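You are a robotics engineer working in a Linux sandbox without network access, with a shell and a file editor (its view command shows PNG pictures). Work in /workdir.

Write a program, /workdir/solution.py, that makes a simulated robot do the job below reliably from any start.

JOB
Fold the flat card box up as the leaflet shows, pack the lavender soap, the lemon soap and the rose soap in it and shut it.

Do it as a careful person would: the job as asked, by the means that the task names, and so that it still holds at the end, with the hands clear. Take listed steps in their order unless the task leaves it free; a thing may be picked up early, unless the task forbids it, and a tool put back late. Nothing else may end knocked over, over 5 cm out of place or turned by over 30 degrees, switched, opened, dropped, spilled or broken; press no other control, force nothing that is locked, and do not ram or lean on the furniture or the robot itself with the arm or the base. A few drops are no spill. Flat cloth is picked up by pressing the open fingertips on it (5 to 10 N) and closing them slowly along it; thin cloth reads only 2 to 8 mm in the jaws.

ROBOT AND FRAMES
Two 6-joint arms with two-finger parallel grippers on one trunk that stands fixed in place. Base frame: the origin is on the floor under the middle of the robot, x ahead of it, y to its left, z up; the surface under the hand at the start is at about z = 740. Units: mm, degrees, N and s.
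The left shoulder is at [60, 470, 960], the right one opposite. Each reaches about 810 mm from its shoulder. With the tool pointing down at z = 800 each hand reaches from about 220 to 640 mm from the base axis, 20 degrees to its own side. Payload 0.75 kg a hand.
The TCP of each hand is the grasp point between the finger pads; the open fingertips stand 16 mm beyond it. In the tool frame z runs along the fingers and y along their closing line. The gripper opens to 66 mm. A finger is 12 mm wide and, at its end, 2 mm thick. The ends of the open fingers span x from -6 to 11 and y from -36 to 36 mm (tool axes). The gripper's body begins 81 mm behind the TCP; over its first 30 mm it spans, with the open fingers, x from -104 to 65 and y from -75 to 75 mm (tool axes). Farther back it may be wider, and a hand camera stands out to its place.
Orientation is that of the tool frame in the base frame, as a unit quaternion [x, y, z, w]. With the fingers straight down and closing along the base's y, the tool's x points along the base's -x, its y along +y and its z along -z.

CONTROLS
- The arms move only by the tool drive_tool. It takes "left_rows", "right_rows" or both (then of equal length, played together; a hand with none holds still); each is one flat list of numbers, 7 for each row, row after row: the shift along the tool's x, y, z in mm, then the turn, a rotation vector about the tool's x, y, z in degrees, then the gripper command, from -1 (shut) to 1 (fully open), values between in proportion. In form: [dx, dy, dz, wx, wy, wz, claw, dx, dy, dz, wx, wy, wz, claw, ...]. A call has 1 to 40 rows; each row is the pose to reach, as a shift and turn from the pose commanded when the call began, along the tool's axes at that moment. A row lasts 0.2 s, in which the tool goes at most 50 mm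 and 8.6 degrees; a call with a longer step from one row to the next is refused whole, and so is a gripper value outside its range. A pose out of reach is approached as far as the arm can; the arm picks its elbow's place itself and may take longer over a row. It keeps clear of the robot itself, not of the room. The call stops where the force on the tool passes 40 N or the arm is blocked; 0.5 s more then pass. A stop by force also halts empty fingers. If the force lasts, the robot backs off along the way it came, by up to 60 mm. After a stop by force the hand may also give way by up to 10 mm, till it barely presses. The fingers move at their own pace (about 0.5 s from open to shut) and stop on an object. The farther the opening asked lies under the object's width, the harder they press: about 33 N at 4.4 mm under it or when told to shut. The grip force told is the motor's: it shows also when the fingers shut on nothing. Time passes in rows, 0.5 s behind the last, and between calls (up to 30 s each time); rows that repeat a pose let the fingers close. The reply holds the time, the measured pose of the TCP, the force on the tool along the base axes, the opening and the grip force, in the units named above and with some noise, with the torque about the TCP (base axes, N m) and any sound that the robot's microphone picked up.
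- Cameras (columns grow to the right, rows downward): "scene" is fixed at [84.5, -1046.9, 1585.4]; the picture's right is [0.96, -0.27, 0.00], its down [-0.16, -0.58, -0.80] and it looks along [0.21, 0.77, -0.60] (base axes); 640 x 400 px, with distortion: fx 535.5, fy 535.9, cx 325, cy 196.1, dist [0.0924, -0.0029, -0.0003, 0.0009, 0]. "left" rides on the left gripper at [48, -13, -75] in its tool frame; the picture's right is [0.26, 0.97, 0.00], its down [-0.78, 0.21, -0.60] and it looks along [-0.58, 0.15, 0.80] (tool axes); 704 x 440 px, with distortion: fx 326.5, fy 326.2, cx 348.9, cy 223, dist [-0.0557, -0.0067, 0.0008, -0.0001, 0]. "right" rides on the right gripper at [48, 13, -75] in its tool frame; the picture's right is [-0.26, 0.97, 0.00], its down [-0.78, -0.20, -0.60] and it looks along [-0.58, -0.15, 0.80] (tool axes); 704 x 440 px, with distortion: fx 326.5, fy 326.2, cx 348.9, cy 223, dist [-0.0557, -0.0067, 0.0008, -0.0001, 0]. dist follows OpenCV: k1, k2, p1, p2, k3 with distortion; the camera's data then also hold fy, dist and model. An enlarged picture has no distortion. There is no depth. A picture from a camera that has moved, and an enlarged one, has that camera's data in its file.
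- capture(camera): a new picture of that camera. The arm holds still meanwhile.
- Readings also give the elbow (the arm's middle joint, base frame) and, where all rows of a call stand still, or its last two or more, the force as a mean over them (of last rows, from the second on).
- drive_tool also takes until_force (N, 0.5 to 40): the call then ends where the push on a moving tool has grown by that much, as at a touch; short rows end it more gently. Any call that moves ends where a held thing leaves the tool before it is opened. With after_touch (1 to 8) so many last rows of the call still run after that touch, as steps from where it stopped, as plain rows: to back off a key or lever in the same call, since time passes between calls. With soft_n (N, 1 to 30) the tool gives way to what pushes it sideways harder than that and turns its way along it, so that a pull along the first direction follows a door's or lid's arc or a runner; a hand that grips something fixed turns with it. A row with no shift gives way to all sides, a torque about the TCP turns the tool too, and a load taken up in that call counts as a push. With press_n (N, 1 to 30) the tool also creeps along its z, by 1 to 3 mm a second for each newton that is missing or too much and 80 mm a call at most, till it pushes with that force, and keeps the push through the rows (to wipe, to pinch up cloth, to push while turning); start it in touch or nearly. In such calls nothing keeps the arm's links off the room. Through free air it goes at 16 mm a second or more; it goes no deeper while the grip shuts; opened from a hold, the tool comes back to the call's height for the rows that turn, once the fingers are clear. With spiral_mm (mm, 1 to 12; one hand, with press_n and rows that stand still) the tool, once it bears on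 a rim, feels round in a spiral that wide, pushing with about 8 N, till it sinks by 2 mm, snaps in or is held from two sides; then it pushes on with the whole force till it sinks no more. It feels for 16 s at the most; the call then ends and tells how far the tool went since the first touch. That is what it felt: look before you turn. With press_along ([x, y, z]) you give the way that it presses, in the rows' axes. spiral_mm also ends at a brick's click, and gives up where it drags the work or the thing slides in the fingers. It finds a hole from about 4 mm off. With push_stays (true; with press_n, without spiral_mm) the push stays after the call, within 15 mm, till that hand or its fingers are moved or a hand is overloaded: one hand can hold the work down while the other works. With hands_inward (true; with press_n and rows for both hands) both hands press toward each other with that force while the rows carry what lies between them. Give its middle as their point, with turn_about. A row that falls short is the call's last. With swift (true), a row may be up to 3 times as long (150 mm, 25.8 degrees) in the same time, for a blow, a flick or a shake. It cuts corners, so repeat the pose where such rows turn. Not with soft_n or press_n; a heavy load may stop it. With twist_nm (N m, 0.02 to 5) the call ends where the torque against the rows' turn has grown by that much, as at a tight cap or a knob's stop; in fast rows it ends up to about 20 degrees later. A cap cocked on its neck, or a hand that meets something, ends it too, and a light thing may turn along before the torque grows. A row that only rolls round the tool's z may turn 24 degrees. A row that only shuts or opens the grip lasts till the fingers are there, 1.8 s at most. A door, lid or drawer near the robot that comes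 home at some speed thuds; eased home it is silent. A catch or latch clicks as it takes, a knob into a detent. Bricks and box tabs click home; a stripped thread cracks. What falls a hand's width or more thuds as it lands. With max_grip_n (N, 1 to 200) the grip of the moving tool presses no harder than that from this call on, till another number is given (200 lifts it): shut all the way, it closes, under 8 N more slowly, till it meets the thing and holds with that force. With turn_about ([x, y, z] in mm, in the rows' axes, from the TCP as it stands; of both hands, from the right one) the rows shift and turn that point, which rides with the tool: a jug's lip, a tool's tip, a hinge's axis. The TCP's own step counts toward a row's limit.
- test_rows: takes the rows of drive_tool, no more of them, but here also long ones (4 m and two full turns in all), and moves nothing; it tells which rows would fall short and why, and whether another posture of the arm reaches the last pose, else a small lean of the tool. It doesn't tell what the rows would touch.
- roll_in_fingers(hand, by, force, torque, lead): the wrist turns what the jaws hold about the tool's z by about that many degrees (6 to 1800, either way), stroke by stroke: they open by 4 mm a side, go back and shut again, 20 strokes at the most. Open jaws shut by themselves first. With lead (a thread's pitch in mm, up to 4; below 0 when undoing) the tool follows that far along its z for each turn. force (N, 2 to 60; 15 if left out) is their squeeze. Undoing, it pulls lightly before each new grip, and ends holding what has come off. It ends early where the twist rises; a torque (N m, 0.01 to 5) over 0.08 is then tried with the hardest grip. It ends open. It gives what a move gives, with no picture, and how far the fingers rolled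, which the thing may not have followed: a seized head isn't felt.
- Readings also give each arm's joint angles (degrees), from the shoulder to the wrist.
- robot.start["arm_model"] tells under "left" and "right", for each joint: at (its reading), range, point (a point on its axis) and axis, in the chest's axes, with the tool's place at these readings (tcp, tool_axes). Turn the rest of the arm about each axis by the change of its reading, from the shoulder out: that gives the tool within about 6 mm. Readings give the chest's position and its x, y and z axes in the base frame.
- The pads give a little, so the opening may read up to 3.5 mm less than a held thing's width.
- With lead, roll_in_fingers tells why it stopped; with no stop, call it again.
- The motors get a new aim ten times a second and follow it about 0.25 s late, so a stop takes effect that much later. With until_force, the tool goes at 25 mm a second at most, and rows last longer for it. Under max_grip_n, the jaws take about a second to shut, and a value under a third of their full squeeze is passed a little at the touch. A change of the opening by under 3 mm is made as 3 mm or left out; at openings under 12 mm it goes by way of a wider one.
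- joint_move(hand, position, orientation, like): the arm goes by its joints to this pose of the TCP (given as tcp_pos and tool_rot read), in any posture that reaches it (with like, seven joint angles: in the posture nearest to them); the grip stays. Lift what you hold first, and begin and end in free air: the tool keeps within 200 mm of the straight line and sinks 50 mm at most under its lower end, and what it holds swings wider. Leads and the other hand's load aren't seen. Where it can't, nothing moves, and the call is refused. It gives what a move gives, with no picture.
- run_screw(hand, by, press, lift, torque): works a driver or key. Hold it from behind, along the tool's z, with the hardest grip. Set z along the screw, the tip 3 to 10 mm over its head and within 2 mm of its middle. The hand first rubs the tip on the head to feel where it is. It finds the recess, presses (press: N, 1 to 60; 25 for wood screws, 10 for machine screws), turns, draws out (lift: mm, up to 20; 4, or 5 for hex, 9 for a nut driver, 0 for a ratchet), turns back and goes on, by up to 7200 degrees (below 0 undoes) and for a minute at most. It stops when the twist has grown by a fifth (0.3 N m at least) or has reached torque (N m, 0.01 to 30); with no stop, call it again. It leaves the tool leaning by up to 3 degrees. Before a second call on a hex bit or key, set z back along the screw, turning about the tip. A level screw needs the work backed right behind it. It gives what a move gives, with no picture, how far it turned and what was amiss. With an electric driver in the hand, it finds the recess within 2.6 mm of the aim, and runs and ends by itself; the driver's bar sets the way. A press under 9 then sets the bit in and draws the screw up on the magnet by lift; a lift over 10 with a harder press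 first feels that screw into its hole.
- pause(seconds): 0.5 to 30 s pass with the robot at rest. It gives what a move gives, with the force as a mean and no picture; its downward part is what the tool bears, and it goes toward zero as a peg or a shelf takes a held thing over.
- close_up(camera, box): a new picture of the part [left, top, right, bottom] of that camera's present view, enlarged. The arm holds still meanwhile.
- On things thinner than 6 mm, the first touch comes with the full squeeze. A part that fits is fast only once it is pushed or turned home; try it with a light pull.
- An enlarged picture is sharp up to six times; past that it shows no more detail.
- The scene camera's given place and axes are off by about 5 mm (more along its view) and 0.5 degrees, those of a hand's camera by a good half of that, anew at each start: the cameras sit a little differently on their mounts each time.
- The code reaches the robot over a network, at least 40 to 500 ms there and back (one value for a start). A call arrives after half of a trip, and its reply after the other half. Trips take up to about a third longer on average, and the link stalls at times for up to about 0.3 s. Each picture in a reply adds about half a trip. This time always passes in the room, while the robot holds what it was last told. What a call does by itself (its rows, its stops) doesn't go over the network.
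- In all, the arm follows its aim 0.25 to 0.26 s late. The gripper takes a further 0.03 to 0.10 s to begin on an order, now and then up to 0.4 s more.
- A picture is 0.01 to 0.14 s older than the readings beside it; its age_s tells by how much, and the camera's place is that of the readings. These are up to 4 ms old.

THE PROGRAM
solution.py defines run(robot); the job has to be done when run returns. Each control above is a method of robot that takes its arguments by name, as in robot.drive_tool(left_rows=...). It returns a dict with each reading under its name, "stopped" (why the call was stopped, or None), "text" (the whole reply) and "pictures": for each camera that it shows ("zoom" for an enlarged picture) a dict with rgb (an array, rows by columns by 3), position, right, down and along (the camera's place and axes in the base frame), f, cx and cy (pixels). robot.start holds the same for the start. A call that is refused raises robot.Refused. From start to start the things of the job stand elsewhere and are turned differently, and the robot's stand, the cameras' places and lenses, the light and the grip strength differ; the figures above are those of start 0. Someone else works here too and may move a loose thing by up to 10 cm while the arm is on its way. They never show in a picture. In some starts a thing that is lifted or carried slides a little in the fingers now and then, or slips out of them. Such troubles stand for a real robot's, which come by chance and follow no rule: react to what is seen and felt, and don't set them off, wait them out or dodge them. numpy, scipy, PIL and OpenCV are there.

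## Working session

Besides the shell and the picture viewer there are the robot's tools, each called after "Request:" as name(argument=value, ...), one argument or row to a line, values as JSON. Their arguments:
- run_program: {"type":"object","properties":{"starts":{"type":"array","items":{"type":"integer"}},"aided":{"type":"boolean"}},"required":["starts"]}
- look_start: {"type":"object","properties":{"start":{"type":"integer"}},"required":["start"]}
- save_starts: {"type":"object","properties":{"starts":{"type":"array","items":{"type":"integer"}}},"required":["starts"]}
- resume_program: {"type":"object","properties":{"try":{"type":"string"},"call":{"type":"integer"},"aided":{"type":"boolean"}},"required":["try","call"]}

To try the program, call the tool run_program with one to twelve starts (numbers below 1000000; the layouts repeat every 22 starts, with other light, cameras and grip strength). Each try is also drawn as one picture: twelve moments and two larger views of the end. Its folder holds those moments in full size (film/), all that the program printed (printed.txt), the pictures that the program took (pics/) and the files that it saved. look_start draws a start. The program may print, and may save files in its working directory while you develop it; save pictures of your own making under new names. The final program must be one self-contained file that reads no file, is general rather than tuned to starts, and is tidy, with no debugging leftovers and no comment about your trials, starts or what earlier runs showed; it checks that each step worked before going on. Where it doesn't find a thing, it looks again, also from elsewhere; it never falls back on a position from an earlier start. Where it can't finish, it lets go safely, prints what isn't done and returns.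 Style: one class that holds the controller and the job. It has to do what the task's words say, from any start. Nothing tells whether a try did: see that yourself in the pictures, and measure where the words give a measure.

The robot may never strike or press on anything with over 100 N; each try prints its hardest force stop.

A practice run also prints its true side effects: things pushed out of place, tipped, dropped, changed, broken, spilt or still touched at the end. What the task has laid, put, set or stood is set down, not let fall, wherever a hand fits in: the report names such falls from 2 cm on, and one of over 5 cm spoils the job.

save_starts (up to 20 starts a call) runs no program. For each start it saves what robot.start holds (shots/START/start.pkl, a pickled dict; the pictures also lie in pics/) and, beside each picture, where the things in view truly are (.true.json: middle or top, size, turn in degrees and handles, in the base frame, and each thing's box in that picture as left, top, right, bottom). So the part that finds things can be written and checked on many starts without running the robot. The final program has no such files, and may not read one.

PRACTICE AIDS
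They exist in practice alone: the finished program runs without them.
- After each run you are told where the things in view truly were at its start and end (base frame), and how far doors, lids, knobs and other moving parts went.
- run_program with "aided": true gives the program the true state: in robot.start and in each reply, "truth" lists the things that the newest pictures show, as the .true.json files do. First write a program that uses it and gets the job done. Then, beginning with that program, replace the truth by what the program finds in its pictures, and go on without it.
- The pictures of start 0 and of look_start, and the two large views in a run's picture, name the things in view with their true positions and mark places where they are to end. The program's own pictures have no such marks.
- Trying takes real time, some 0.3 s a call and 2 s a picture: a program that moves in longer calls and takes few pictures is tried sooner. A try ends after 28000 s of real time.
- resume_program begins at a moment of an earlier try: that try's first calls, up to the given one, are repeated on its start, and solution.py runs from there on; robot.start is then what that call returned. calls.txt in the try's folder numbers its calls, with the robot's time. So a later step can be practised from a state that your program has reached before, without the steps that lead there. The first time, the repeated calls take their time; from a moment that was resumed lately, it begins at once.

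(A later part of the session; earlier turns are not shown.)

```bash
cd /workdir && cat src/5_fold.py src/6_move.py src/7_pack.py
```

```text
    # ------------------------------------------------------------------ the ways of folding

    def crease(self, name):
        """A panel's hinge in the box's frame."""
        return self.panel_frames(np.eye(4))[PANELS[name].parent] @ LINK[name]

    def round_crease(self, name, along, flip, gap, entry, lean, sway):
        """A maker of keys that put the outer fingertip on the outermost panel of those on a level hinge.

        A key is given by that panel's slope and the distance from its own hinge. At a flat panel the tool
        is square to the edge and leans by entry; as it rises the tool takes on the given lean and sway."""
        hinge, chain = self.crease(name), CHAINS.get(name, {name: 1})

        def bent(slope):
            elastic = min(slope / sum(chain.values()), ELASTIC)
            angles = {part: elastic * weight for part, weight in chain.items()}
            return {**angles, name: slope - sum(angles.values()) + elastic}

        def key(slope, radius, push=0., fold=0., speed=60., tracked=False, panel=None, tip=0.):
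            share = np.clip((slope - 28) / 70, 0, 1)
            frame = self.panel_frames(np.eye(4), **bent(slope))[list(chain)[-1]]
            orientation = hinge @ rx(share * sway) @ pointing(180, entry + share * (lean - entry), flip)
            finger = np.sign(orientation[:3, 1] @ hinge[:3, 0])
            return Key(tip_at(apply(frame, [radius, along, -CARD / 2]), orientation, gap, finger), gap,
                       frame[:3, :3] @ [-push, 0, fold], speed, bent(slope if panel is None else panel),
                       frame[:3, 2] if tracked else None, tip=tip)
        return key

    def wall_options(self, name, top, rest, push, fold, tip=0.):
        """Ways to raise a wall by the far edge of its outermost panel, up to a slope.

        The fingertip has to get under a flat panel's edge. Either the other hand tips the box by a wall
        for that, or the panel is first lifted by friction till its crease sets a little."""
        chain, options = CHAINS.get(name, [name]), []
        now, length = sum(self.angles[part] for part in chain), sum(LENGTH[part] for part in chain)
        pace, slack, depth = 14 + length / 7, 950 / length, 6 + length / 27
        edge = INNER_EDGE if name == 'front wall' else LENGTH[list(chain)[-1]]
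        reach = EXTENT[NAMES.index(list(chain)[-1]), 1, 1] - 13
        for (lean, sway), along, flip, gap in product(((6, 0), (6, 20), (6, -20), (28, 0), (24, 20), (24, -20)),
                                                      (0, -reach, reach, -22, 22), (90, -90), (40., 62.)[bool(tip):]):
            key = self.round_crease(name, along, flip, gap, 18 if tip else 6, lean, sway)
            against = [key(0, edge + 6, 0, -3, 30), key(0, edge, push / 4, -4, 20), key(0, edge, push, -5, 20),
                       key(0, edge, push, -1, 20), key(6, edge, push, fold * .4, pace)]
            if tip and now < 45:
                above = key(now + 4 * slack, edge + 20, panel=now)
                keys = [above, above._replace(tip=tip), key(slack / 4, edge + 14, tip=tip),
                        key(slack / 4, edge, speed=25., tip=tip), key(slack / 4, edge, push, speed=25., tip=tip),
                        key(slack, edge, push, fold / 2, pace, tip=tip / 2)]
            else:
                keys = [key(now + slack / 2, edge + 40, panel=now), key(max(now - slack, 4), edge + 12, panel=now)]
                if now < 5:
                    keys += [*against, *(key(26 * k, edge, push, fold * more, pace) for k, more in
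                                         ((.5, .7), (.75, .9), (1, 1), (.65, .3), (.3, -.2))),
                             key(8, edge + 10, speed=30.)]
                keys += against if now < 45 else [key(now - slack, edge - 4, panel=now)]
            if now < 45:
                keys += [key(14, edge - depth / 8, push, fold * .7, pace, True),
                         key(34, edge - depth / 4, push * .9, fold, pace, True),
                         key(54, edge - depth / 2, push * .65, fold, pace, True)]
            keys += [key(slope, edge - depth, 0, fold, 2 * pace, True) for slope in (*np.linspace(max(now, 76), top, 4), top)]
            keys += [key(top, edge - depth, 0, fold, 0), *(key(slope, edge - depth) for slope in np.linspace(top, rest, 4)[1:]),
                     key(rest - slack, edge - depth, panel=rest), key(rest - slack, edge + 40, panel=rest)]
            line = apply(self.crease(name), [(x, along * .8, 0) for x in range(-150, -40, 20)])[:, :2]
            options.append((keys, None if tip else [tuple(spot) for spot in line.round()]))
        return options

    def twist_options(self, name, top, rest, spot, headings, holds):
        """Ways to pinch a panel at a spot and to turn it with the wrist.

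        The tool comes from one of the headings in the panel's plane, on the side that lies higher.
        top and rest give the hinges' angles at the end of the fold and once the card has sprung back."""
        upper = np.sign(self.crease(name)[2, 1] + .1)
        now, options = {part: self.angles[part] for part in top}, []

        def stages(a, b, count):
            return [{part: a[part] + t * (b[part] - a[part]) for part in a} for t in np.linspace(0, 1, count)]

        for head, flip in product(headings, (90, -90)):
            grip = tip_at([spot[0], upper * spot[1], 0], rz(upper * head) @ ry(-90) @ rz(flip))

            def key(angles, gap=0., back=0., speed=60.):
                return Key(self.panel_frames(np.eye(4), **angles)[name] @ grip @ shift(0, 0, -back), gap,
                           np.zeros(3), speed, angles)

            wide = 34 if 'ear' in name else 50
            options.append(([key(now, wide, 40), key(now, wide), *map(key, stages(now, top, 9)), key(top, speed=0),
                             *map(key, stages(top, rest, 4)[1:]), key(rest, wide - 12), key(rest, wide - 12, 40)], holds))
        return options

    def roll_options(self):
        """Ways to roll the wall top and the inner wall over with the leading finger, and to pinch them home."""
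        hinge, options, chain = self.crease('front wall'), [], CHAINS['front wall']
        for along, flip, sway in product((0, -40, 40), (90, -90), (0, -20, 20, -35, 35)):
            orientation = hinge @ rx(sway) @ pointing(180, 0, flip)
            inner = -np.sign(orientation[:3, 1] @ hinge[:3, 0])

            def rolling(angles, radius, fold=0., pull=0., off=0., gap=46.):
                frame = self.panel_frames(np.eye(4), **dict(zip(chain, angles)))['inner wall']
                return Key(tip_at(apply(frame, [radius, along, -CARD / 2 - off]), orientation, gap, inner), gap,
                           frame[:3, :3] @ [pull, 0, fold], 40., dict(zip(chain, angles)),
                           frame[:3, 2] if fold > 4 else None)

            def straddling(gap, height, press=0., speed=25.):
                return Key(tip_at(apply(hinge, [-3.5 - gap / 2 - max(0, gap - 20) / 2.4, along, height]), orientation,
                                  gap, inner), gap, -press * UP, speed, dict.fromkeys(chain, 90))

            now = [self.angles[name] for name in chain]
            keys = [rolling(now, 70, off=45), rolling(now, 25, off=40), rolling((70, 8, 6), 18, 2, off=18),
                    rolling((90, 10, 8), 15, 4, off=5), rolling((90, 40, 12), 17, 8), rolling((87, 70, 13), 17, 9, -2),
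                    rolling((85, 94, 14), 17, 10, -2), rolling((88, 92, 22), 30, 7, 3, gap=42.),
                    rolling((88, 90, 45), 36, 6, 4, gap=40.), straddling(38, 12, 7), straddling(38, 2, 9),
                    straddling(36, 5), straddling(20, 5), straddling(0, 5), straddling(0, 5, speed=0),
                    straddling(20, 5, speed=20.), straddling(20, 80, speed=60.)]
            options.append((keys, FLOOR_SPOTS))
        return options

    # ------------------------------------------------------------------ moving the box

    def wall_grips(self):
        """Poses, in the box's frame, in which the jaws take an upright wall from above."""
        spots = {name: (25, 0) for name in ('side+', 'side-') if abs(self.angles[name] - 90) < 20}
        if self.angles['inner wall'] > 80:
            spots = {'front wall': (18, 3.5), **spots}
        return np.array([tip_at(apply(self.crease(name) @ ry(-self.angles[name]), [height, along, inward]),
                                self.crease(name) @ ry(90 - self.angles[name]) @ rx(sway) @ pointing(180, 0, flip))
                         for (name, (height, inward)), sway, along, flip in product(
                             spots.items(), (0, -18, 18, -36, 36), (0, -35, 35, -60, 60), (90, -90))])

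    def way_to(self, goal):
        """A hand and its pose on the card that can take the box to a goal: by a wall, or else by pressing."""
        boxes, best = [blend(self.box, goal, t) for t in np.linspace(0, 1, 5)], (3., None, None)
        if min(map(self.card_room, boxes[1:])) < min(5, self.card_room(self.box)):
            return None
        grips = self.wall_grips()
        for hand in HANDS:
            poses = grips if len(grips) else inv(self.box) @ self.presses(hand, self.box, [(0, 0)], 200, tilt=20)
            if len(poses):
                margin = np.min([self.postures(hand, box @ poses, 36 * bool(len(grips)), np.zeros(3),
                                               self.panel_frames(box), 14)[2] for box in boxes], axis=0).clip(max=10)
                best = max(best, (margin.max(), hand, poses[margin.argmax()]), key=lambda way: way[0])
        return best[1:] if best[1] else None

    def carry(self, hand, grip, goal):
        """Takes the box to a new place by one of its walls."""
        self.pinch(hand, grip)
        self.move({hand: [Way(shift(0, 0, 2) @ blend(self.box, goal, t) @ grip, 0) for t in np.linspace(0, 1, 5)]
                   + [Way(goal @ grip, 0)]}, speed=70, turn=15)
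        self.box = goal
        self.let_go()

    def drag(self, hand, hold, wanted, force):
        """Presses the fingertips on a thing and shifts it; returns how far they got."""
        self.press(hand, hold, force)
        start, pull = apply(self.tool(hand), TIP), np.zeros(3)
        for attempt in range(4):
            lag = (start + wanted - apply(self.tool(hand), TIP)) * [1, 1, 0]
            if np.linalg.norm(lag) < 5:
                break
            pull += .3 * force * unit(lag) if attempt == 0 else .15 * lag.clip(-12, 12)
            self.move({hand: [Way(shift(*wanted) @ self.box @ hold, 0, pull - force * UP)]}, speed=40)
        moved = (apply(self.tool(hand), TIP) - start) * [1, 1, 0]
        self.let_go()
        return moved

    def slide(self, hand, hold, goal):
        """Pushes the flat blank to a new place."""
        self.box = shift(*self.drag(hand, hold, (goal - self.box)[:3, 3], 12.)) @ self.box

    def places(self):
        """Poses that the box might be given, those that suit both arms first."""
        now = heading(self.box[:3, 0])
        turns = now + np.arange(-48, 49, 12) if len(self.wall_grips()) else [now]
        found = np.array(list(product(range(250, 470, 15), range(-240, 121, 20), turns)), float)
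        effort = (np.linalg.norm((found - [350, -20, 0]) * [1, 1, 2.5], axis=1)
                  + np.linalg.norm((found - [*self.box[:2, 3], now]) * [1, 1, 2.5], axis=1) / 2)
        return (shift(x, y, self.box[2, 3]) @ rz(turn) for x, y, turn in found[effort.argsort()])

    def arrange(self, planner, step):
        """Plans a step, and first moves the box if the step cannot be done where it lies."""
        for _ in range(3):
            plan = planner(self.box, step)
            if plan.margin > 3:
                return plan
            found, tried = [], 0
            for goal in self.places():
                if self.card_room(goal) > 12:
                    margin, tried = planner(goal, step).margin, tried + 1
                    if margin > 4 and (way := self.way_to(goal)):
                        found.append((margin, goal, way))
                    if found and found[-1][0] >= 10 or len(found) > 12 or tried > 400:
                        break
            if not found:
                break
            _, goal, (hand, pose) = max(found, key=lambda option: option[0])
            self.let_go()
            self.park(OTHER[hand])
            (self.carry if len(self.wall_grips()) else self.slide)(hand, pose, goal)
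            self.look(hand)
        raise Trouble('there is no place for the box where the hands can work on it')

    # ------------------------------------------------------------------ the soaps

    def soap_scores(self, view, name, poses):
        """How well a view shows a soap whose top lies in these poses: by its outline and its ends' hue."""
        light = np.log(view.rgb + 4)

        def colours(points):
            pixels = np.round(self.project(view.lens, view.pose, apply(poses, points))).astype(int)
            return light[pixels[..., 1].clip(0, len(light) - 1), pixels[..., 0].clip(0, light.shape[1] - 1)]

        outline = np.array([(x, y, 0) for x in (-30, -15, 0, 15, 30) for y in (-23, 23)]
                           + [(x, y, 0) for x in (-37.5, 37.5) for y in (-15, 0, 15)])
        outward = np.trunc(outline / SOAP * 2)
        facing = apply(inv(poses), view.pose[:3, 3]) @ outward.T > abs(outline * outward).sum(1) + 15
        foot = outline - facing[..., None] * SOAP[2] * UP
        within = colours(foot + np.where(facing[..., None], 4 * UP - outward, -2.5 * outward))
        contrast = np.linalg.norm(within - colours(foot + 2.5 * outward), axis=-1)
        band = colours([(x, y, 0) for x in (-14, 0, 14) for y in (-18, -10, 10, 18)])
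        white = np.sort(band, 1)[:, 6:].mean(1)
        score = np.tanh(contrast / .35).mean(1) * np.clip(2 - 6 * (white - np.sort(band, 1)[:, 2]).max(1), 0, 1)
        for side in (-1, 1):
            ends = colours([(side * x, y, 0) for x in (25, 29, 33) for y in (-17, 0, 17)]).mean(1) - white
            tint = ends[:, ::2] - ends[:, 1:2]
            score *= (np.clip((28 - abs((heading(tint) - HUES[name] + 180) % 360 - 180)) / 10, 0, 1)
                      * np.clip(np.linalg.norm(tint, axis=1) / .02, 0, 1) * (ends[:, 1] > -.4))
        return score

    def find_soaps(self, view, base=BOARD):
        """The poses of the tops of the soaps that a view shows, if they lie so high above the table."""
        red, green, blue = np.moveaxis(view.rgb / (np.median(view.rgb[view.table], 0) if view.table.any() else 128), -1, 0)
        pale = (green > .85) & (red > 1.02 * green) & (blue > 1.04 * green)
        points = MAP.reshape(-1, 3) * [1, 1, 0] + (self.box[2, 3] + base + SOAP[2]) * UP
        points = points[(self.sample(pale, self.project(view.lens, view.pose, points)) > .5)
                        & (self.lookup(self.tall, points) > 0) & (self.lookup(self.room, points) > -70)]
        rough = np.tile(rz(np.arange(0, 180, 10)), (len(points), 1, 1))
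        rough[:, :3, 3] = np.repeat(points, 18, 0)
        found, soaps = [], {}
        for name in HUES if len(points) else ():
            poses = rough
            for step in (2, 1, .5, 0):
                scores = self.soap_scores(view, name, poses)
                best = poses[scores.argmax()]
                poses = np.array([best @ shift(x, y, 0) @ rz(turn)
                                  for x, y, turn in product(np.arange(-2, 3) * step, repeat=3)])
            found.append((scores.max(), name, best))
        for score, name, pose in sorted(found, key=lambda soap: -soap[0]):
            if score > .55 and all(np.linalg.norm((pose - other)[:3, 3]) > 35 for other in soaps.values()):
                soaps[name] = pose
        return soaps

    def see_soap(self, view, name):
        """Notes where a hand's view shows a soap, on the board or lower, and the others; tells whether it does."""
        soaps = self.find_soaps(view)
        if name in soaps:
            ring = apply(soaps[name], [(x, y, -SOAP[2]) for x, y in product((-30, 0, 30), (-33, 33))])
            if self.sample(view.table | view.card, self.project(view.lens, view.pose, ring)).mean() > .6:
                soaps[name] = self.find_soaps(view, CARD / 2).get(name, shift(0, 0, -BOARD) @ soaps[name])
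        self.soaps.update({other: pose for other, pose in soaps.items() if other not in self.packed})
        return name in soaps

    def seek_soap(self, name):
        """Looks for a soap where it was last seen, then where the scene camera shows it, then all round."""
        def places():
            if name in self.soaps:
                yield self.soaps.pop(name)[:3, 3]
            self.park(*HANDS)
            if pose := [pose for other, pose in self.find_soaps(self.capture('scene')).items() if other == name]:
                yield pose[0][:3, 3]
            yield from apply(self.box, [(x, y, 30) for y in (200, 0, 360) for x in (0, 170, -170)])

        for place in places():
            hand = self.nearest_hand(place)
            self.park(OTHER[hand])
            square = place + np.array([(x, y, 0) for x, y in product(range(-80, 81, 40), repeat=2)])
            if place[0] > PLATE_FRONT and self.see_soap(self.view_from(hand, square, near=190, far=280), name):
                return
        raise Trouble(f'the {name} soap is not to be seen')

    @staticmethod
    def nearest_hand(point):
        return min(HANDS, key=lambda hand: np.linalg.norm(point - SHOULDER[hand]))

    def grip_margins(self, hand, poses, gap, box, name):
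        """The margins that poses at a soap leave, and those straight above them."""
        q, _, margin = self.postures(hand, np.array([poses, shift(0, 0, LIFT) @ poses]), gap, np.zeros(3),
                                     self.panel_frames(box), 10)
        centres, radii = self.spheres(hand, np.nan_to_num(q), gap)
        for other in self.other_soaps(box, name):
            margin = np.minimum(margin, (self.off_soap(other, centres) - radii).min(-1))
        return margin.min(0)

    def other_soaps(self, box, name):
        return [pose for other, pose in self.soaps.items() if other != name] + [box @ p for p in self.packed.values()]

    def soap_room(self, top, box, name):
        """How far a soap in this pose would keep from the others."""
        outline = apply(top, [(x, y, -10) for x, y in product(np.linspace(-37, 37, 7), (-23, 0, 23))])
        return min([self.off_soap(other, outline).min() for other in self.other_soaps(box, name)], default=99)

    def soap_plan(self, box, name):
        """The steepest grip with which a hand can take a soap to a free slot of the box; its keys are the two poses."""
        top, best = self.soaps[name], (-np.inf, Plan(0., None, None, None, False))
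        slots = [slot for slot in box @ SLOTS if self.soap_room(slot, box, name) > 15][:max(2 - len(self.packed), 1)]
        for hand in HANDS:
            taking = self.grip_margins(hand, top @ GRIPS, OPEN, box, name)
            for slot, turn in product(slots if taking.max() > 0 else (), (0, 180)):
                margin = np.minimum(taking, self.grip_margins(hand, slot @ rz(turn) @ GRIPS, SOAP[1] + 8, box, name))
                merit = np.where(margin > 0, 10 * np.minimum(margin, 6) - GRIP_EFFORTS, -np.inf)
                i = merit.argmax()
                if merit[i] > best[0]:
                    best = merit[i], Plan(margin[i], hand, (GRIPS[i], rz(turn) @ GRIPS[i]), inv(box) @ slot, False)
        return best[1]

    def draw_soap(self, name):
        """Draws a soap with a fingertip to where it can be gripped from above; tells whether there was such a way."""
        top = self.soaps[name]
        hand, middle = self.nearest_hand(top[:3, 3]), top[:3, 3]
        outward = heading(middle - SHOULDER[hand])
        poses = np.array([tip_at(middle, pointing(outward + sway, tilt, roll)) for tilt, sway, roll in
                          product(range(0, 61, 6), (0, 20, -20, 40, -40, 120, -120), (90, -90))])
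        for way, far in product((top[:3, 1], -top[:3, 1], -rz(outward)[:3, 0]), range(30, 260, 15)):
            steps = [shift(*way * far * t) for t in np.linspace(0, 1, 7)]
            if (self.grip_margins(hand, steps[-1] @ top @ GRIPS[:4], OPEN, self.box, name).max() > 12
                    and np.linalg.norm((middle + way * far - SHOULDER[hand])[:2]) < 570
                    and min(self.soap_room(step @ top, self.box, name) for step in steps) > 8):
                margin = np.min([self.grip_margins(hand, step @ poses, 0, self.box, name) for step in steps], axis=0)
                if margin.max() > 3:
                    self.park(OTHER[hand])
                    moved = self.drag(hand, inv(self.box) @ poses[margin.clip(max=10).argmax()], way * far, 4.)
                    self.soaps[name] = shift(*moved) @ top
                    return True
        return False

    def pack(self, name):
        """Takes a soap and sets it down in the box, or makes ready for that."""
        self.let_go()
        self.seek_soap(name)
        top, gap = self.soaps[name], SOAP[1] - 10
        if (abs(apply(inv(self.box), top[:3, 3])[:2]) < 70).all():
            self.packed[name] = inv(self.box) @ self.soaps.pop(name)
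            return
        steep = max(self.grip_margins(hand, top @ GRIPS[:4], OPEN, self.box, name).max() for hand in HANDS)
        if steep < 8 and self.soap_plan(self.box, name).margin <= 3 and self.draw_soap(name):
            return
        plan = self.arrange(self.soap_plan, name)
        hand, put = plan.hand, self.box @ plan.hold @ plan.keys[1]
        self.park(OTHER[hand])
        self.travel(hand, Way(shift(0, 0, LIFT) @ top @ plan.keys[0], OPEN))
        if not self.see_soap(self.capture(hand), name):
            return
        seen = min((self.soaps[name] @ rz(turn) for turn in (0, 180)), key=lambda pose: abs(pose - top).sum())
        if np.linalg.norm(to_vector(inv(top) @ seen)) > 10:
            return
        take = seen @ plan.keys[0]
        self.move({hand: [Way(shift(0, 0, 30) @ take, OPEN), Way(take, OPEN)]})
        self.move({hand: [Way(take, gap)] * 4}, max_grip_n=200)
        if abs(self.reply[hand + '_opening'] - SOAP[1]) > 5:
            self.move({hand: [Way(take, OPEN), Way(shift(0, 0, LIFT) @ take, OPEN)]})
            raise Trouble(f'the {name} soap is not between the fingers')
        del self.soaps[name]
        self.move({hand: [Way(shift(0, 0, LIFT) @ take, gap)]})
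        self.travel(hand, Way(shift(0, 0, LIFT) @ put, gap))
        if self.reply[hand + '_opening'] < SOAP[1] - 6:
            raise Trouble(f'the {name} soap has slipped out')
        self.move({hand: [Way(shift(0, 0, 8) @ put, gap)]})
        self.move({hand: [Way(put, gap), Way(put, gap, -4 * UP), Way(put, gap)]}, speed=15)
        self.move({hand: [Way(put, SOAP[1] + 8)] * 2 + [Way(shift(0, 0, LIFT) @ put, SOAP[1] + 8)]})
        self.packed[name] = plan.hold
```

```bash
cd /workdir && cat devj.py exp_shut.py solution.py feas.py dry.py r.sh build.sh; cat exp_front.py
```

```text
from sol import *
import sol, pickle, time, traceback
from dev import Rec
np.set_printoptions(precision=1,suppress=True,linewidth=200)
def short(k): return ''.join(w[0] for w in k.split())
TRUE={'side+':'left side','side-':'right side','front ear+':'left front ear','front ear-':'right front ear','back ear+':'left back ear','back ear-':'right back ear','front wall':'front wall','wall top':'wall top','inner wall':'inner wall','back wall':'back wall','lid':'lid','wing+':'left lid wing','wing-':'right lid wing','flap':'lid flap'}
class Dev(BoxPacker):
    calls=0
    def n(s): return s.calls+len(s.robot.log)-1
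    def check(s,name):
        d={k:v for k,v in s.__dict__.items() if k not in('robot','reply')}; d['calls']=s.n(); pickle.dump(d,open(f'{name}.pkl','wb')); print('checkpoint',name,'call',s.n(),'t',s.reply['time_s'])
    @classmethod
    def restore(c,robot,f):
        s=c.__new__(c); s.__dict__.update(pickle.load(open('/workdir/runs/'+f+'.pkl','rb'))); s.robot=robot; s.reply=robot.start; [s.__dict__.setdefault(k,{}) for k in('soaps','packed')]; s.__dict__.setdefault('pinching',dict.fromkeys(HANDS,False)); s.__dict__.setdefault('unsure',set()); s.scene0=s.__dict__.get('scene0'); return s
    def show(s,r,tag=''):
        t={x['name'].replace('flat card box','').strip():x for x in r.get('truth',[])}; b=t.get('',{})
        s.true={k:v['now'] for k,v in t.items() if 'now' in v}
        if t: print('  truth',tag,b.get('centre'),b.get('yaw'),b.get('tilt'),{short(k):round(v) for k,v in s.true.items() if abs(v)>.9})
        return t
    def zoom(s,p=(0,0,30),w=450,tag=''):
        cam=s.scene0; C=s.camera_pose(cam); P=apply(s.box,p); u=s.project(s.lens(cam),C,P); r=w/2/apply(inv(C),P)[2]*cam['f']; u=np.clip(u,[r,r*.62],[640-r,400-r*.62])
        return s.show(s.robot.close_up(camera='scene',box=[int(u[0]-r),int(u[1]-r*.62),int(u[0]+r),int(u[1]+r*.62)]),tag)
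    def adopt(s):
        for k,v in TRUE.items():
            if v in s.true: s.angles[k]=s.true[v]
    def pose(s): return np.r_[s.box[:3,3],heading(s.box[:3,0])]
    def tip(s,h,tip=TIP): return apply(inv(s.box)@s.tool(h),tip)
    def read(s,r):
        BoxPacker.read(s,r)
        odd=[k for k in r if not k.startswith(('left_','right_','chest','time','text','pictures','stopped','truth','arm_model')) and 'allow a turn' not in k and 'stops so far' not in k]
        if r['stopped'] or odd: print('  !',r['time_s'],r['stopped'],{k:r[k] for k in odd})
    def savemap(s):
        im=np.zeros(MAP.shape[:2]+(3,),np.uint8); im[s.room>0]=(90,160,90); im[s.tall<0]=255; im[s.footprint(s.box)]=(130,180,220); cv2.imwrite('map.png',cv2.resize(im[::-1,::-1],None,fx=2,fy=2,interpolation=0))
def session(robot,f,ck=None):
    robot=Rec(robot); t0=time.time()
    if ck: j=Dev.restore(robot,ck)
    else: j=Dev(robot); j.scene0={k:v for k,v in robot.start['pictures']['scene'].items() if k!='rgb'}
    try: f(j)
    except Exception: print(traceback.format_exc()[-700:])
    finally: robot.save(); print('end t',j.reply['time_s'],'real',round(time.time()-t0))
def note(s,hand,key,extra):
    d=apply(inv(s.box)@s.tool(hand),TIP)-apply(key.pose,TIP)
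    print('   ',{k[:7]:round(v) for k,v in key.angles.items()},'err',d,'extra %.1f'%extra,'F',np.array(s.reply[hand+'_contact_force'])@s.box[:3,:3],'hold',apply(inv(s.box)@s.tool(OTHER[hand]),TIP))
    if getattr(s,'watch',None) and key.angles and int(list(key.angles.values())[0]) in s.watch[2]: s.zoom(*s.watch[:2])
Dev.note=note
def upright(j,h,x,y):
    p=apply(j.box,[x,y,CARD]); return inv(j.box)@tip_at(p,pointing(heading(p-SHOULDER[h]),0,0))
def descr(j,p):
    print('plan',round(p.margin,1),p.hand,'hold',apply(p.hold,TIP),'tilt %.0f'%np.degrees(np.arccos(-p.hold[2,2])),'q',j.ik(p.hand,j.box@p.keys[len(p.keys)//2].pose),j.ik(OTHER[p.hand],j.box@p.hold))
def why(j,box,keys,moving):
    poses,gaps,forces=(np.array(c) for c in list(zip(*keys))[:3]); still={n:f for n,f in j.panel_frames(box).items() if n not in moving}
    for h in HANDS:
        q=j.ik(h,box@poses); c=q+j.yielding(h,q,forces@box[:3,:3].T); I=lambda a:np.nan_to_num(a,nan=-99).round().astype(int)
        print(h,'ease',I(j.ease(q)),'\n  robot',I(np.minimum(j.off_robot(h,q),j.off_robot(h,c))),'\n  env',I(j.clearance(h,q,gaps,None,6)),'\n  panels',I(j.clearance(h,q,gaps,still,6)),q[4])
def near_zoom(s,hand,P,w=90):
    lens,size=s.optics[hand]; u=s.project(lens,s.tool(hand)@s.mount[hand],P); u=np.clip(u,[w,w*.62],[size[0]-w,size[1]-w*.62])
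    return s.show(s.robot.close_up(camera=hand,box=[int(u[0]-w),int(u[1]-w*.62),int(u[0]+w),int(u[1]+w*.62)]))
Dev.near_zoom=near_zoom
def ang(s,name):
    r=s.robot.close_up(camera='scene',box=s.zbox(apply(s.panel_frames()[name],[20,0,0]),260))
    t={x['name'].replace('flat card box','').strip():x for x in r.get('truth',[])}; return t.get(TRUE[name],{}).get('now'),t.get('',{}).get('tilt')
def zbox(s,P,w):
    cam=s.scene0; C=s.camera_pose(cam); u=s.project(s.lens(cam),C,P); r=w/2/apply(inv(C),P)[2]*cam['f']; u=np.clip(u,[r,r*.62],[640-r,400-r*.62]); return [int(u[0]-r),int(u[1]-r*.62),int(u[0]+r),int(u[1]+r*.62)]
Dev.ang=ang; Dev.zbox=zbox
def truth(s,tag='',p=(0,0,30),w=520):
    t=s.zoom(p,w,tag); print('   model',s.pose(),{short(k)+k[-1]:round(v) for k,v in s.angles.items() if abs(v)>.9},'t',s.reply['time_s']); return t
Dev.truth=truth

def brief(s,hand,key,extra):
    if key.track is None: return
    d=apply(inv(s.box)@s.tool(hand),TIP)-apply(key.pose,TIP)
    print(' %d:%.0f/%.0f/%.0f'%(list(key.angles.values())[-1],-d@key.track,extra,np.linalg.norm(s.reply[hand+'_contact_force'])),end='')
Dev.brief=brief; Dev.full=note; Dev.note=brief
_carry,_slide=Dev.carry,Dev.slide
def carry(s,h,g,goal): print('carry',h,goal[:2,3],heading(goal[:3,0])); _carry(s,h,g,goal)
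def slide(s,h,g,goal): print('slide',h,goal[:2,3]); _slide(s,h,g,goal); print(' slid to',s.pose())
Dev.carry,Dev.slide=carry,slide
_drag=Dev.drag
def drag(s,h,hold,w,f): r=_drag(s,h,hold,w,f); print('drag',h,w,'->',r,'tilt %.0f'%np.degrees(np.arccos(-hold[2,2]))); return r
Dev.drag=drag
def soaps(s,p=(60,150,30),w=700):
    import sys
    so=sys.stdout; sys.stdout=open('/dev/null','w'); t=s.zoom(p,w); sys.stdout=so
    print('   true',{k.split()[0]:(v['centre'],v['yaw'],v.get('tilt')) for k,v in t.items() if 'soap' in k},'\n   seen',{k:np.r_[v[:3,3],heading(v[:3,0])] for k,v in {**s.soaps,**{k:s.box@v for k,v in s.packed.items()}}.items()},'t',s.reply['time_s'])
Dev.soaps_truth=soaps
def quiet_truth(s,p=(0,60,40),w=400):
    import sys
    so=sys.stdout; sys.stdout=open('/dev/null','w'); s.zoom(p,w); sys.stdout=so; return s.true
def tr(s,names,**k):
    t=quiet_truth(s,**k); return [t.get(TRUE[n]) for n in names]
Dev.tr=tr
def verbose(names,p=(0,60,40),w=400):
    def nt(s,hand,key,extra):
        d=apply(inv(s.box)@s.tool(hand),TIP)-apply(key.pose,TIP)
        print('   ',[round(v) for k,v in key.angles.items()],'err',d,'ex %.1f'%extra,'F %.0f'%np.linalg.norm(s.reply[hand+'_contact_force']),'gap',s.reply[hand+'_opening'],s.tr(names,p=p,w=w))
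    Dev.note=nt
from feas import *
def lid_frame(j,slope):
    w0=j.angles['back wall']; s0=w0+j.angles['lid']
    wall=min(90,w0+.77*(slope-s0)); ang={'back wall':wall,'lid':slope-wall}
    return j.panel_frames(np.eye(4),**ang),ang
def maker(j,along,sway,flip):
    hinge=j.crease('back wall')
    def key(slope,radius,lean,fold=0.,push=0.,speed=50.,tracked=False,panel=None):
        fr,ang=lid_frame(j,slope); frame=fr['lid']
        return Key(tip_at(apply(frame,[radius,along,-CARD/2]),hinge@rx(sway)@pointing(180,lean,flip)),0,frame[:3,:3]@[-push,0,fold],speed,ang if panel is None else lid_frame(j,panel)[1],frame[:3,2] if tracked else None)
    return key
def options(j):
    now=j.angles['back wall']+j.angles['lid']; out=[]
    for sway,along,flip in product((0,20,-20,35,-35),(0,30,-30),(90,-90)):
        key=maker(j,along,sway,flip)
        keys=[key(now+4,235,45,panel=now),key(now-7,205,45,panel=now),key(now-7,176,45,panel=now),
              *[key(s,r,45,f,1,50.,True) for s,r,f in ((max(now+10,45),170,.7),(70,166,1.5),(88,158,2),(104,145,2.5),(120,130,3))]]
        later=[key(s,r,l,f,0,30.,True) for s,r,l,f in ((132,124,42,3.2),(144,120,38,3.4),(155,120,34,3.5),(163,120,30,3.6),(167.5,120,30,4))]
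        out.append((keys,later,key))
    return out
def guide(j,hand,box,other_q):
    fr=j.panel_frames(np.eye(4),**{'back wall':90,'lid':77.5,'flap':98}); best=(0,None)
    for lean,sway,along,flip in product((45,55,35),(0,20,-20),(0,30,-30),(90,-90,0,180)):
        pose=tip_at(apply(fr['flap'],[26,along,-CARD/2]),j.crease('front wall')@rx(sway)@pointing(180,lean,flip))
        poses=box@np.array([pose,shift(0,35,10)@pose]); q,c,m=j.postures(hand,poses,0,box[:3,:3]@[0,-8,0],{n:box@f for n,f in fr.items()},10)
        if m.min()>0:
            m=min(m.min(),10,j.between(j.spheres(hand,q[0],0)[0],j.spheres(OTHER[hand],other_q,0)[0]))
            if m>best[0]: best=m,pose,(lean,sway,along,flip)
    return best
ALL=['back wall','lid','wing+','wing-','flap','side+','side-']
def st(j,tag):
    t=j.zoom((0,20,60),420,tag); print('     tips',j.tip('right'),j.tip('left'),'F',*[np.array(j.reply[h+'_contact_force'])@j.box[:3,:3] for h in ('right','left')])
def plan(j):
    o=options(j); ok=[]
    for keys,later,key in o:
        m=j.postures('right',j.box@np.array([k.pose for k in later+[key(180,120,30)]]),0,j.box[:3,:3]@[0,0,-10],None,6)[2].min()
        if m>5: ok.append((keys,later,key))
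    print(len(ok),'options')
    p=j.best_plan(j.box,Step([(k,None) for k,_,_ in ok],LID)); descr(j,p)
    later,key=[(l,k) for ks,l,k in ok if ks is p.keys][0]
    g=guide(j,'left',j.box,j.ik('right',j.box@later[-1].pose)); print('guide',g[0],g[2])
    return p,later,key,g[1]
import sys; sys.path.insert(0,'/workdir')
from exp_shut import *
def job(j):
    j.angles.update({'wing+':84,'wing-':88,'flap':0,'back wall':33})
    n='wing+'; p=j.arrange(j.best_plan,Step(j.twist_options(n,{n:156},{n:91},(24,54),(62,72,52),None),[n,'flap','lid'])); descr(j,p); j.perform(p); j.angles[n]=91; j.truth('',(0,-100,100),600)
    print('look',j.look('right','back wall')); bw=j.angles['back wall']; n='flap'
    p=j.arrange(j.best_plan,Step(j.twist_options(n,{n:132,'back wall':bw-12,'lid':0},{n:76,'back wall':bw-6,'lid':4},(22,0),(0,20,-20,35,-35),None),LID)); descr(j,p); j.perform(p)
    j.angles.update({n:76,'back wall':bw-8,'lid':5}); print('look',j.look('right','back wall')); j.truth('',(0,-100,100),600)
    j.check('flap')
    for n in HUES:
        for k in range(4):
            try: j.pack(n)
            except Trouble as e: print('trouble',e)
            if n in j.packed: break
    j.park('left'); j.truth(); j.check('soaps')
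    shut(j)
def shut(j):
    p,later,key,g=plan(j)
    Dev.note=lambda s,h,k,e: st(s,'%s err %s ex %.1f'%([round(v) for v in k.angles.values()],s.tip(h)-apply(k.pose,TIP),e)) if k.track is not None else None
    j.perform(p)
    j.angles.update(p.keys[-1].angles)
    j.let_go('left'); st(j,'released')
    j.travel('left',Way(j.box@shift(0,35,10)@g,0))
    j.follow('right',later); j.angles.update(later[-1].angles)
    j.check('landed')
    R=j.box[:3,:3]
    def both(slope,fold,back,dy,dz,f,tag):
        k=key(slope,120,30,fold)
        j.move({'right':[Way(j.box@k.pose,0,R@(k.force+[0,back,0]))],'left':[Way(j.box@shift(0,dy,dz)@g,0,R@[0,-f,0])]},speed=20); st(j,tag)
    both(168,5,0,12,0,0,'near')
    both(168,5,2,4,0,3,'push3')
    both(169,6,4,0,0,6,'push6')
    both(171,7,5,0,-6,8,'push8')
    both(174,9,0,25,0,0,'away')
    both(180,12,0,35,0,0,'down')
    both(180,20,0,35,0,0,'hard')
    both(178,0,0,35,0,0,'soft')
    both(150,0,0,35,0,0,'off')
    j.robot.pause(seconds=10); st(j,'10 s')
def run(robot): session(robot,job,'056_start1/wings')
from devj import *
class R: start={}
def fixmap(j):
    hull=np.zeros(j.room.shape,np.uint8); cv2.fillConvexPoly(hull,cv2.convexHull(np.argwhere(j.room>0)[:,::-1].astype(np.int32)),1)
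    j.room=distance_map(~((j.room>0)|((hull>0)&(MAP[...,0]<PLATE_FRONT+15)))); j.tall=distance_map((j.tall<0)&(MAP[...,0]-MAP[...,1]>400)); return j
def load(s):
    j=Dev.restore(R(),f'027_start{s}/cal'); j.holding={}; return fixmap(j)
def fmap(j,f,yaws,xs=range(400,299,-15),ys=range(-150,-226,-15)):
    for x in xs:
        row=[]
        for yaw in yaws:
            t=''
            for y in ys:
                box=shift(x,y,j.box[2,3])@rz(yaw)
                if j.card_room(box)<8: t+=' #'; continue
                m=f(box); t+=' .' if m<=0 else '%2d'%min(m,9)
            row.append(t)
        yield f'{x:4d}'+' |'.join(row)
def fam(n): return [n,n.replace('side','front ear'),n.replace('side','back ear')]
FRONT=['front wall','wall top','inner wall']; LID=['back wall','lid','wing+','wing-','flap']; EARS=['front ear+','front ear-','back ear+','back ear-']
def steps(j):
    yield 'side+',j.side_options('side+',140),fam('side+'); j.angles['side+']=90
    yield 'side-',j.side_options('side-',140),fam('side-'); j.angles['side-']=90
    for n in EARS: yield n,j.twist_options(n,153,90,33,15),[n,"side"+n[-1]]; j.angles[n]=90
    yield 'front',j.chain_options('front wall',100.8,8,34,(-76,-25,0,25,76)),FRONT; j.angles['front wall']=58
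    yield 'roll',j.roll_options(),FRONT+EARS[:2]; j.angles.update(dict.fromkeys(FRONT,90))
    yield 'lid',j.chain_options('back wall',270.1,6,42,(-55,0,55)),LID
def work(a):
    s,k,yaws=a; j=load(s)
    for i,(n,o,mv) in enumerate(steps(j)):
        if i==k: t=time.time(); m=j.best_plan(j.box,Step(o,mv)).margin; return f'{s} {n} here {m:.0f} {time.time()-t:.2f}s\n'+'\n'.join(fmap(j,lambda b:j.best_plan(b,Step(o,mv)).margin,yaws))
if __name__=='__main__':
    import multiprocessing as mp,sys
    with mp.Pool() as p:
        for t in p.map(work,[(s,int(k),(-45,-35,-25,-15,-5,5) if s!=4 else (-30,-15,0,15)) for s in map(int,sys.argv[1].split(',')) for k in sys.argv[2].split(',')]): print(t)
"""Runs solution.py against a kinematic stand-in, to catch errors before a real try."""
import sys,runpy,os; sys.path.insert(0,'/workdir')
import devj; from devj import *
class Fake:
    Refused=Exception
    def __init__(s): s.start={'time_s':0}; s.t=0; s.j=None
    def reply(s):
        r={'time_s':round(s.t,1),'stopped':None,'pictures':{}}
        for h in HANDS:
            q=s.j.aim[h]; M=s.j.fk(h,q); r[h+'_joint angles']=list(np.insert(q,2,0)); r[h+'_tcp_pos']=M[:3,3]; r[h+'_tool_rot']=Rotation.from_matrix(M[:3,:3]).as_quat(); r[h+'_contact_force']=[0,0,0]; r[h+'_opening']=max(s.j.gap[h],2.5); r[h+'_grip_force']=0
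        r['text']=''; return r
    def drive_tool(s,**k): s.t+=.6+.2*max(len(k.get(h+'_rows',[])) for h in HANDS)/7; return s.reply()
    def joint_move(s,**k): return s.reply()
    def pause(s,seconds): s.t+=seconds; return s.reply()
    def close_up(s,**k): return {}
    def capture(s,**k): return {}
f=Fake(); old=Dev.restore.__func__
def restore(c,robot,ck):
    f.j=old(c,robot,ck); f.j.dry=True; return f.j
Dev.restore=classmethod(restore); Dev.look=lambda s,*a,**k:(None,0); Dev.true=__import__("collections").defaultdict(float); Dev.adopt=lambda s:None; Dev.zoom=lambda *a,**k:{}; Dev.check=lambda s,n:None; Dev.note=lambda *a:None; Dev.near_zoom=lambda *a,**k:None
Dev.pack=lambda s,n:s.packed.update({n:np.eye(4)})
os.chdir('/tmp'); runpy.run_path('/workdir/solution.py')['run'](f)
#!/bin/bash
# r.sh cols width pattern slice : sheet of the newest run's pictures
d=${D:-$(ls -d /workdir/runs/* | tail -1)}; cd /workdir; python3 -c "
from tools import *
fs=sorted(glob.glob('$d/pics/*${3:-zoom}*.png'))[${4:-:}]
sheet(fs,'s',${1:-4},${2:-440})"
#!/bin/bash
cd /workdir; cat src/*.py > sol.py; python3 -c "import sol"
import sys; sys.path.insert(0,'/workdir')
from feas import *
def nt(s,hand,key,extra):
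    d=apply(inv(s.box)@s.tool(hand),TIP)-apply(key.pose,TIP)
    print('   ',[round(v) for k,v in key.angles.items()],'err',d,'extra %.1f'%extra,end='')
    if getattr(s,'look_now',1) and (key.track is None or key.angles['front wall']>25): s.zoom((0,110,30),340); print('      ',[s.true[k] for k in FRONT])
    else: print()
Dev.note=nt
def options(self):
    out=[]; edge=45.8; push=9
    for along,flip in product((-76,76,0),(90,-90)):
        key=self.round_crease('front wall',along,flip,46.)
        e=edge if abs(along)>70 or along==0 else edge+3
        keys=[key(20,e+24,panel=0),key(4,e+8,panel=0),key(0,e+6,0,-3,30),key(0,e,push/4,-4,20),key(0,e,push,-5,20),key(0,e,push,-1,20),
              key(8,e,push,1.5,30),key(16,e,push,2.5,30,True),key(28,e,push,3.5,30),key(38,e,push,4,30),key(38,e+10,speed=30.1),key(15,e+12,panel=5)]
        keys+=[key(0,e+6,0,-3,30),key(0,e,push/4,-4,20),key(0,e,push,-5,20),key(0,e,push,-1,20),key(8,e,push,1.5,30),key(16,e,push,2.5,30,True),key(32,e,push-1,3.5,30,True),key(50,e,6,3.5,30,True),key(70,e-2,3,3,30,True),key(90,e-7,1,3,40,True),key(112,e-10,0,3,40,True),key(112,e-10,0,3,0),key(80,e-10),key(50,e-10),key(50,e+40,speed=61)]
        x=apply(self.crease('front wall'),[0,along,0])[0]
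        out.append((keys,[(x*.8,y) for y in range(-60,61,20)]))
    return out
def job(j):
    p=j.arrange(Step(options(j),FRONT)); descr(j,p); j.perform(p,look=False); j.angles['front wall']=58
    j.truth(); j.adopt(); j.check('front')
def run(robot): session(robot,job,'040_start1/ears')
```

```bash
cd /workdir && nproc && free -g | head -2 && tail -45 runs/060_start1/printed.txt | cut -c1-330
```

```text
2
               total        used        free      shared  buff/cache   available
Mem:               3           0           3           0           0           3
guide 10 (45, 0, 0, 90)
  truth [36, 9] err [0.1 0.3 2.4] ex -1.1 [374.0, -22.0, 741.0] 170.0 0 {'iw': 97, 'fw': 90, 'wt': 84, 'lf': 76, 'rfe': 90, 'l': 6, 'llw': 88, 'rs': 90, 'ls': 90, 'rlw': 88}
     tips [   0.1 -256.5  151.8] [-0.2 94.1 17.8] F [ 0.  -1.4 -6.5] [ 0.3  0.8 20.7]
  truth [56, 14] err [-0.8 -1.2 -3.3] ex 0.2 [374.0, -22.0, 741.0] 170.0 0 {'iw': 97, 'fw': 90, 'wt': 84, 'lf': 76, 'rfe': 90, 'l': 9, 'llw': 88, 'rlw': 88, 'rs': 90, 'ls': 90}
     tips [  -0.8 -183.2  193.8] [-0.2 94.2 17.8] F [-4.9 -6.2 -0.3] [ 3.6 -1.2 22.3]
  truth [70, 18] err [-2.6  0.2 -3.6] ex 0.2 [374.0, -22.0, 741.0] 170.0 0 {'iw': 97, 'fw': 90, 'wt': 84, 'lf': 76, 'rfe': 90, 'l': 11, 'llw': 88, 'rlw': 88, 'rs': 90, 'ls': 90}
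     tips [  -2.6 -120.3  201.2] [-0.2 94.  17.8] F [-4.7 -7.5 -0.6] [-0.4  2.6 19.5]
  truth [82, 22] err [-2.4 -0.3 -3.3] ex -0.3 [374.0, -22.0, 741.0] 170.0 0 {'iw': 97, 'fw': 90, 'wt': 84, 'lf': 76, 'rfe': 90, 'l': 13, 'llw': 88, 'rlw': 88, 'rs': 90, 'ls': 90}
     tips [ -2.4 -70.  187.2] [-0.2 94.  17.8] F [-3.8 -8.7 -0.2] [ 0.   1.7 20.6]
  truth [90, 30] err [-1.3 -0.6 -2.6] ex -1.1 [374.0, -22.0, 741.0] 170.0 0 {'iw': 97, 'fw': 90, 'wt': 84, 'l': 29, 'rfe': 90, 'lf': 76, 'llw': 88, 'rlw': 88, 'rs': 90, 'ls': 90, 'bw': 90}
     tips [ -1.3 -33.4 160.7] [-0.2 94.  17.8] F [-4.7 -7.1  2.1] [-0.5  1.6 20.6]
  truth released [374.0, -22.0, 741.0] 170.0 0 {'wt': 83, 'l': 30, 'iw': 96, 'fw': 89, 'lf': 76, 'rfe': 90, 'llw': 88, 'rlw': 88, 'rs': 90, 'ls': 90, 'bw': 90}
     tips [ -1.7 -32.1 160.6] [-1. 93. 67.] F [-2.2 -6.   1.6] [ 1.3  1.1 -4.1]
  truth [90, 42] err [-2.1  0.2 -1.8] ex -1.3 [374.0, -22.0, 741.0] 170.0 0 {'l': 42, 'wt': 83, 'fw': 89, 'iw': 96, 'lf': 76, 'rfe': 90, 'llw': 88, 'rlw': 88, 'bw': 90, 'lbe': 90, 'ls': 90}
     tips [ -2.1 -14.5 141.4] [ -0.1 120.3  73.5] F [-3.9 -8.1  2.5] [ 6.4 -2.9 -4.7]
  truth [90, 54] err [-2.1  0.2 -0.6] ex -1.8 [374.0, -22.0, 741.0] 170.0 0 {'l': 53, 'wt': 83, 'fw': 89, 'iw': 96, 'lf': 76, 'rfe': 90, 'llw': 88, 'rlw': 88, 'bw': 90, 'ls': 90, 'rs': 90}
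     tips [ -2.1  -0.1 121.1] [ -0.1 120.5  73.7] F [-4.8 -8.2  2.9] [ 5.8 -2.5 -4.2]
  truth [90, 65] err [-1.8 -0.9 -1.8] ex -2.0 [374.0, -22.0, 741.0] 170.0 0 {'l': 64, 'wt': 83, 'lf': 76, 'fw': 89, 'iw': 96, 'rfe': 90, 'llw': 88, 'rlw': 88, 'ls': 90, 'rs': 90, 'bw': 90}
     tips [ -1.8  10.7 100.3] [ -0.2 120.9  74.2] F [-4.5 -8.6  2.8] [ 5.1 -2.8 -4. ]
  truth [90, 73] err [-1.4 -1.5 -1.1] ex -2.0 [374.0, -22.0, 741.0] 170.0 0 {'l': 72, 'lf': 76, 'wt': 83, 'fw': 89, 'iw': 96, 'rfe': 90, 'llw': 88, 'rlw': 88, 'ls': 90, 'rs': 90, 'bw': 90}
     tips [-1.4 16.3 85.5] [ -0.1 121.1  74.4] F [-4.4 -9.1  2.9] [ 5.6 -2.3 -3.6]
  truth [90, 78] err [-1.3 -1.2 -1.6] ex -2.0 [374.0, -22.0, 741.0] 170.0 0 {'l': 77, 'lf': 76, 'wt': 83, 'fw': 89, 'iw': 96, 'rfe': 90, 'llw': 88, 'rlw': 88, 'ls': 90, 'rs': 90, 'bw': 90}
     tips [-1.3 19.1 75.9] [  0.  121.2  74.6] F [-4.7 -9.2  4.9] [ 5.1 -1.1 -4. ]
checkpoint landed call 482 t 1239.8
  truth near [374.0, -22.0, 741.0] 170.0 0 {'lf': 73, 'l': 80, 'wt': 83, 'fw': 89, 'iw': 96, 'rfe': 90, 'llw': 88, 'rlw': 88, 'ls': 90, 'rs': 90, 'bw': 90}
     tips [-1.3 19.1 71.2] [ 2.2 97.3 64.4] F [-3.5 -8.1  2.7] [-6.4  4.6  3.1]
  truth push3 [375.0, -25.0, 741.0] 170.0 0 {'lf': 67, 'wt': 83, 'l': 84, 'fw': 90, 'iw': 96, 'rfe': 90, 'llw': 88, 'rlw': 88, 'ls': 90, 'rs': 90, 'bw': 87}
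     tips [-1.5 19.5 71. ] [ 4.5 92.1 64.2] F [-2.9 -7.5  4.4] [-7.3  7.6  4.1]
  truth push6 [374.0, -28.0, 741.0] 170.0 0 {'lf': 66, 'wt': 83, 'l': 84, 'fw': 90, 'iw': 96, 'rfe': 90, 'rlw': 88, 'llw': 88, 'rs': 90, 'ls': 90, 'bw': 86}
     tips [-2.2 21.3 70.9] [ 4.8 87.2 64.4] F [ -2.6 -10.3   3.4] [-6.8  8.3  3.3]
  truth push8 [373.0, -32.0, 741.0] 170.0 0 {'lf': 59, 'wt': 83, 'l': 86, 'fw': 90, 'iw': 96, 'rfe': 90, 'rlw': 88, 'llw': 88, 'rs': 90, 'ls': 90, 'bw': 87}
     tips [-3.7 23.7 67.5] [ 3.8 82.  62.2] F [-2.2 -9.6  7.2] [-6.1 10.3  5.8]
  truth away [372.0, -33.0, 741.0] 170.0 0 {'l': 88, 'lf': 40, 'wt': 83, 'fw': 90, 'iw': 96, 'rfe': 90, 'rlw': 88, 'llw': 88, 'rs': 90, 'ls': 90, 'bw': 88}
     tips [-6.3 25.1 60.1] [ -0.8 109.8  63.4] F [-0.2  0.6  7.1] [ 7.2 -4.7 -6. ]
  truth down [372.0, -33.0, 741.0] 170.0 0 {'l': 93, 'lf': -44, 'wt': 83, 'fw': 89, 'iw': 96, 'rfe': 90, 'rlw': 88, 'rs': 90, 'llw': 88, 'ls': 90, 'bw': 87}
     tips [-5.8 25.3 50.6] [ -0.6 120.4  61.8] F [-3.  -5.  15.5] [ 8.8 -3.4 -5.7]
  truth hard [372.0, -33.0, 741.0] 170.0 0 {'l': 95, 'lf': -68, 'wt': 83, 'fw': 89, 'iw': 96, 'rfe': 90, 'rlw': 88, 'rs': 90, 'llw': 88, 'ls': 90, 'bw': 87}
     tips [-6.  24.9 45.3] [ -1.4 120.8  62.6] F [ 2.9  7.3 15.7] [ 6.8 -3.5 -4.4]
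  truth soft [371.0, -34.0, 741.0] 170.0 0 {'l': 91, 'lf': -12, 'wt': 83, 'fw': 89, 'iw': 96, 'rfe': 90, 'rlw': 88, 'llw': 88, 'rs': 90, 'ls': 90, 'bw': 87}
     tips [-5.  24.3 55.5] [ -1.6 121.   62.9] F [-0.  -0.4 -3.7] [ 6.2 -3.5 -5. ]
  truth off [371.0, -34.0, 741.0] 170.0 0 {'lf': -12, 'wt': 83, 'fw': 89, 'l': 91, 'iw': 96, 'rfe': 90, 'llw': 88, 'rlw': 88, 'ls': 90, 'rs': 90, 'bw': 87}
     tips [ -1.5  -6.1 108.9] [ -1.5 121.2  63.3] F [ 5.9  9.9 -2.2] [ 5.  -2.8 -5. ]
  truth 10 s [371.0, -34.0, 741.0] 170.0 0 {'lf': -12, 'wt': 83, 'fw': 89, 'l': 91, 'iw': 96, 'rfe': 90, 'llw': 88, 'rlw': 88, 'ls': 90, 'bw': 87, 'rs': 90}
     tips [ -1.5  -6.1 108.9] [ -1.5 121.2  63.3] F [ 5.9  9.9 -2.2] [ 5.  -2.8 -5. ]
end t 1266.4 real 705
```

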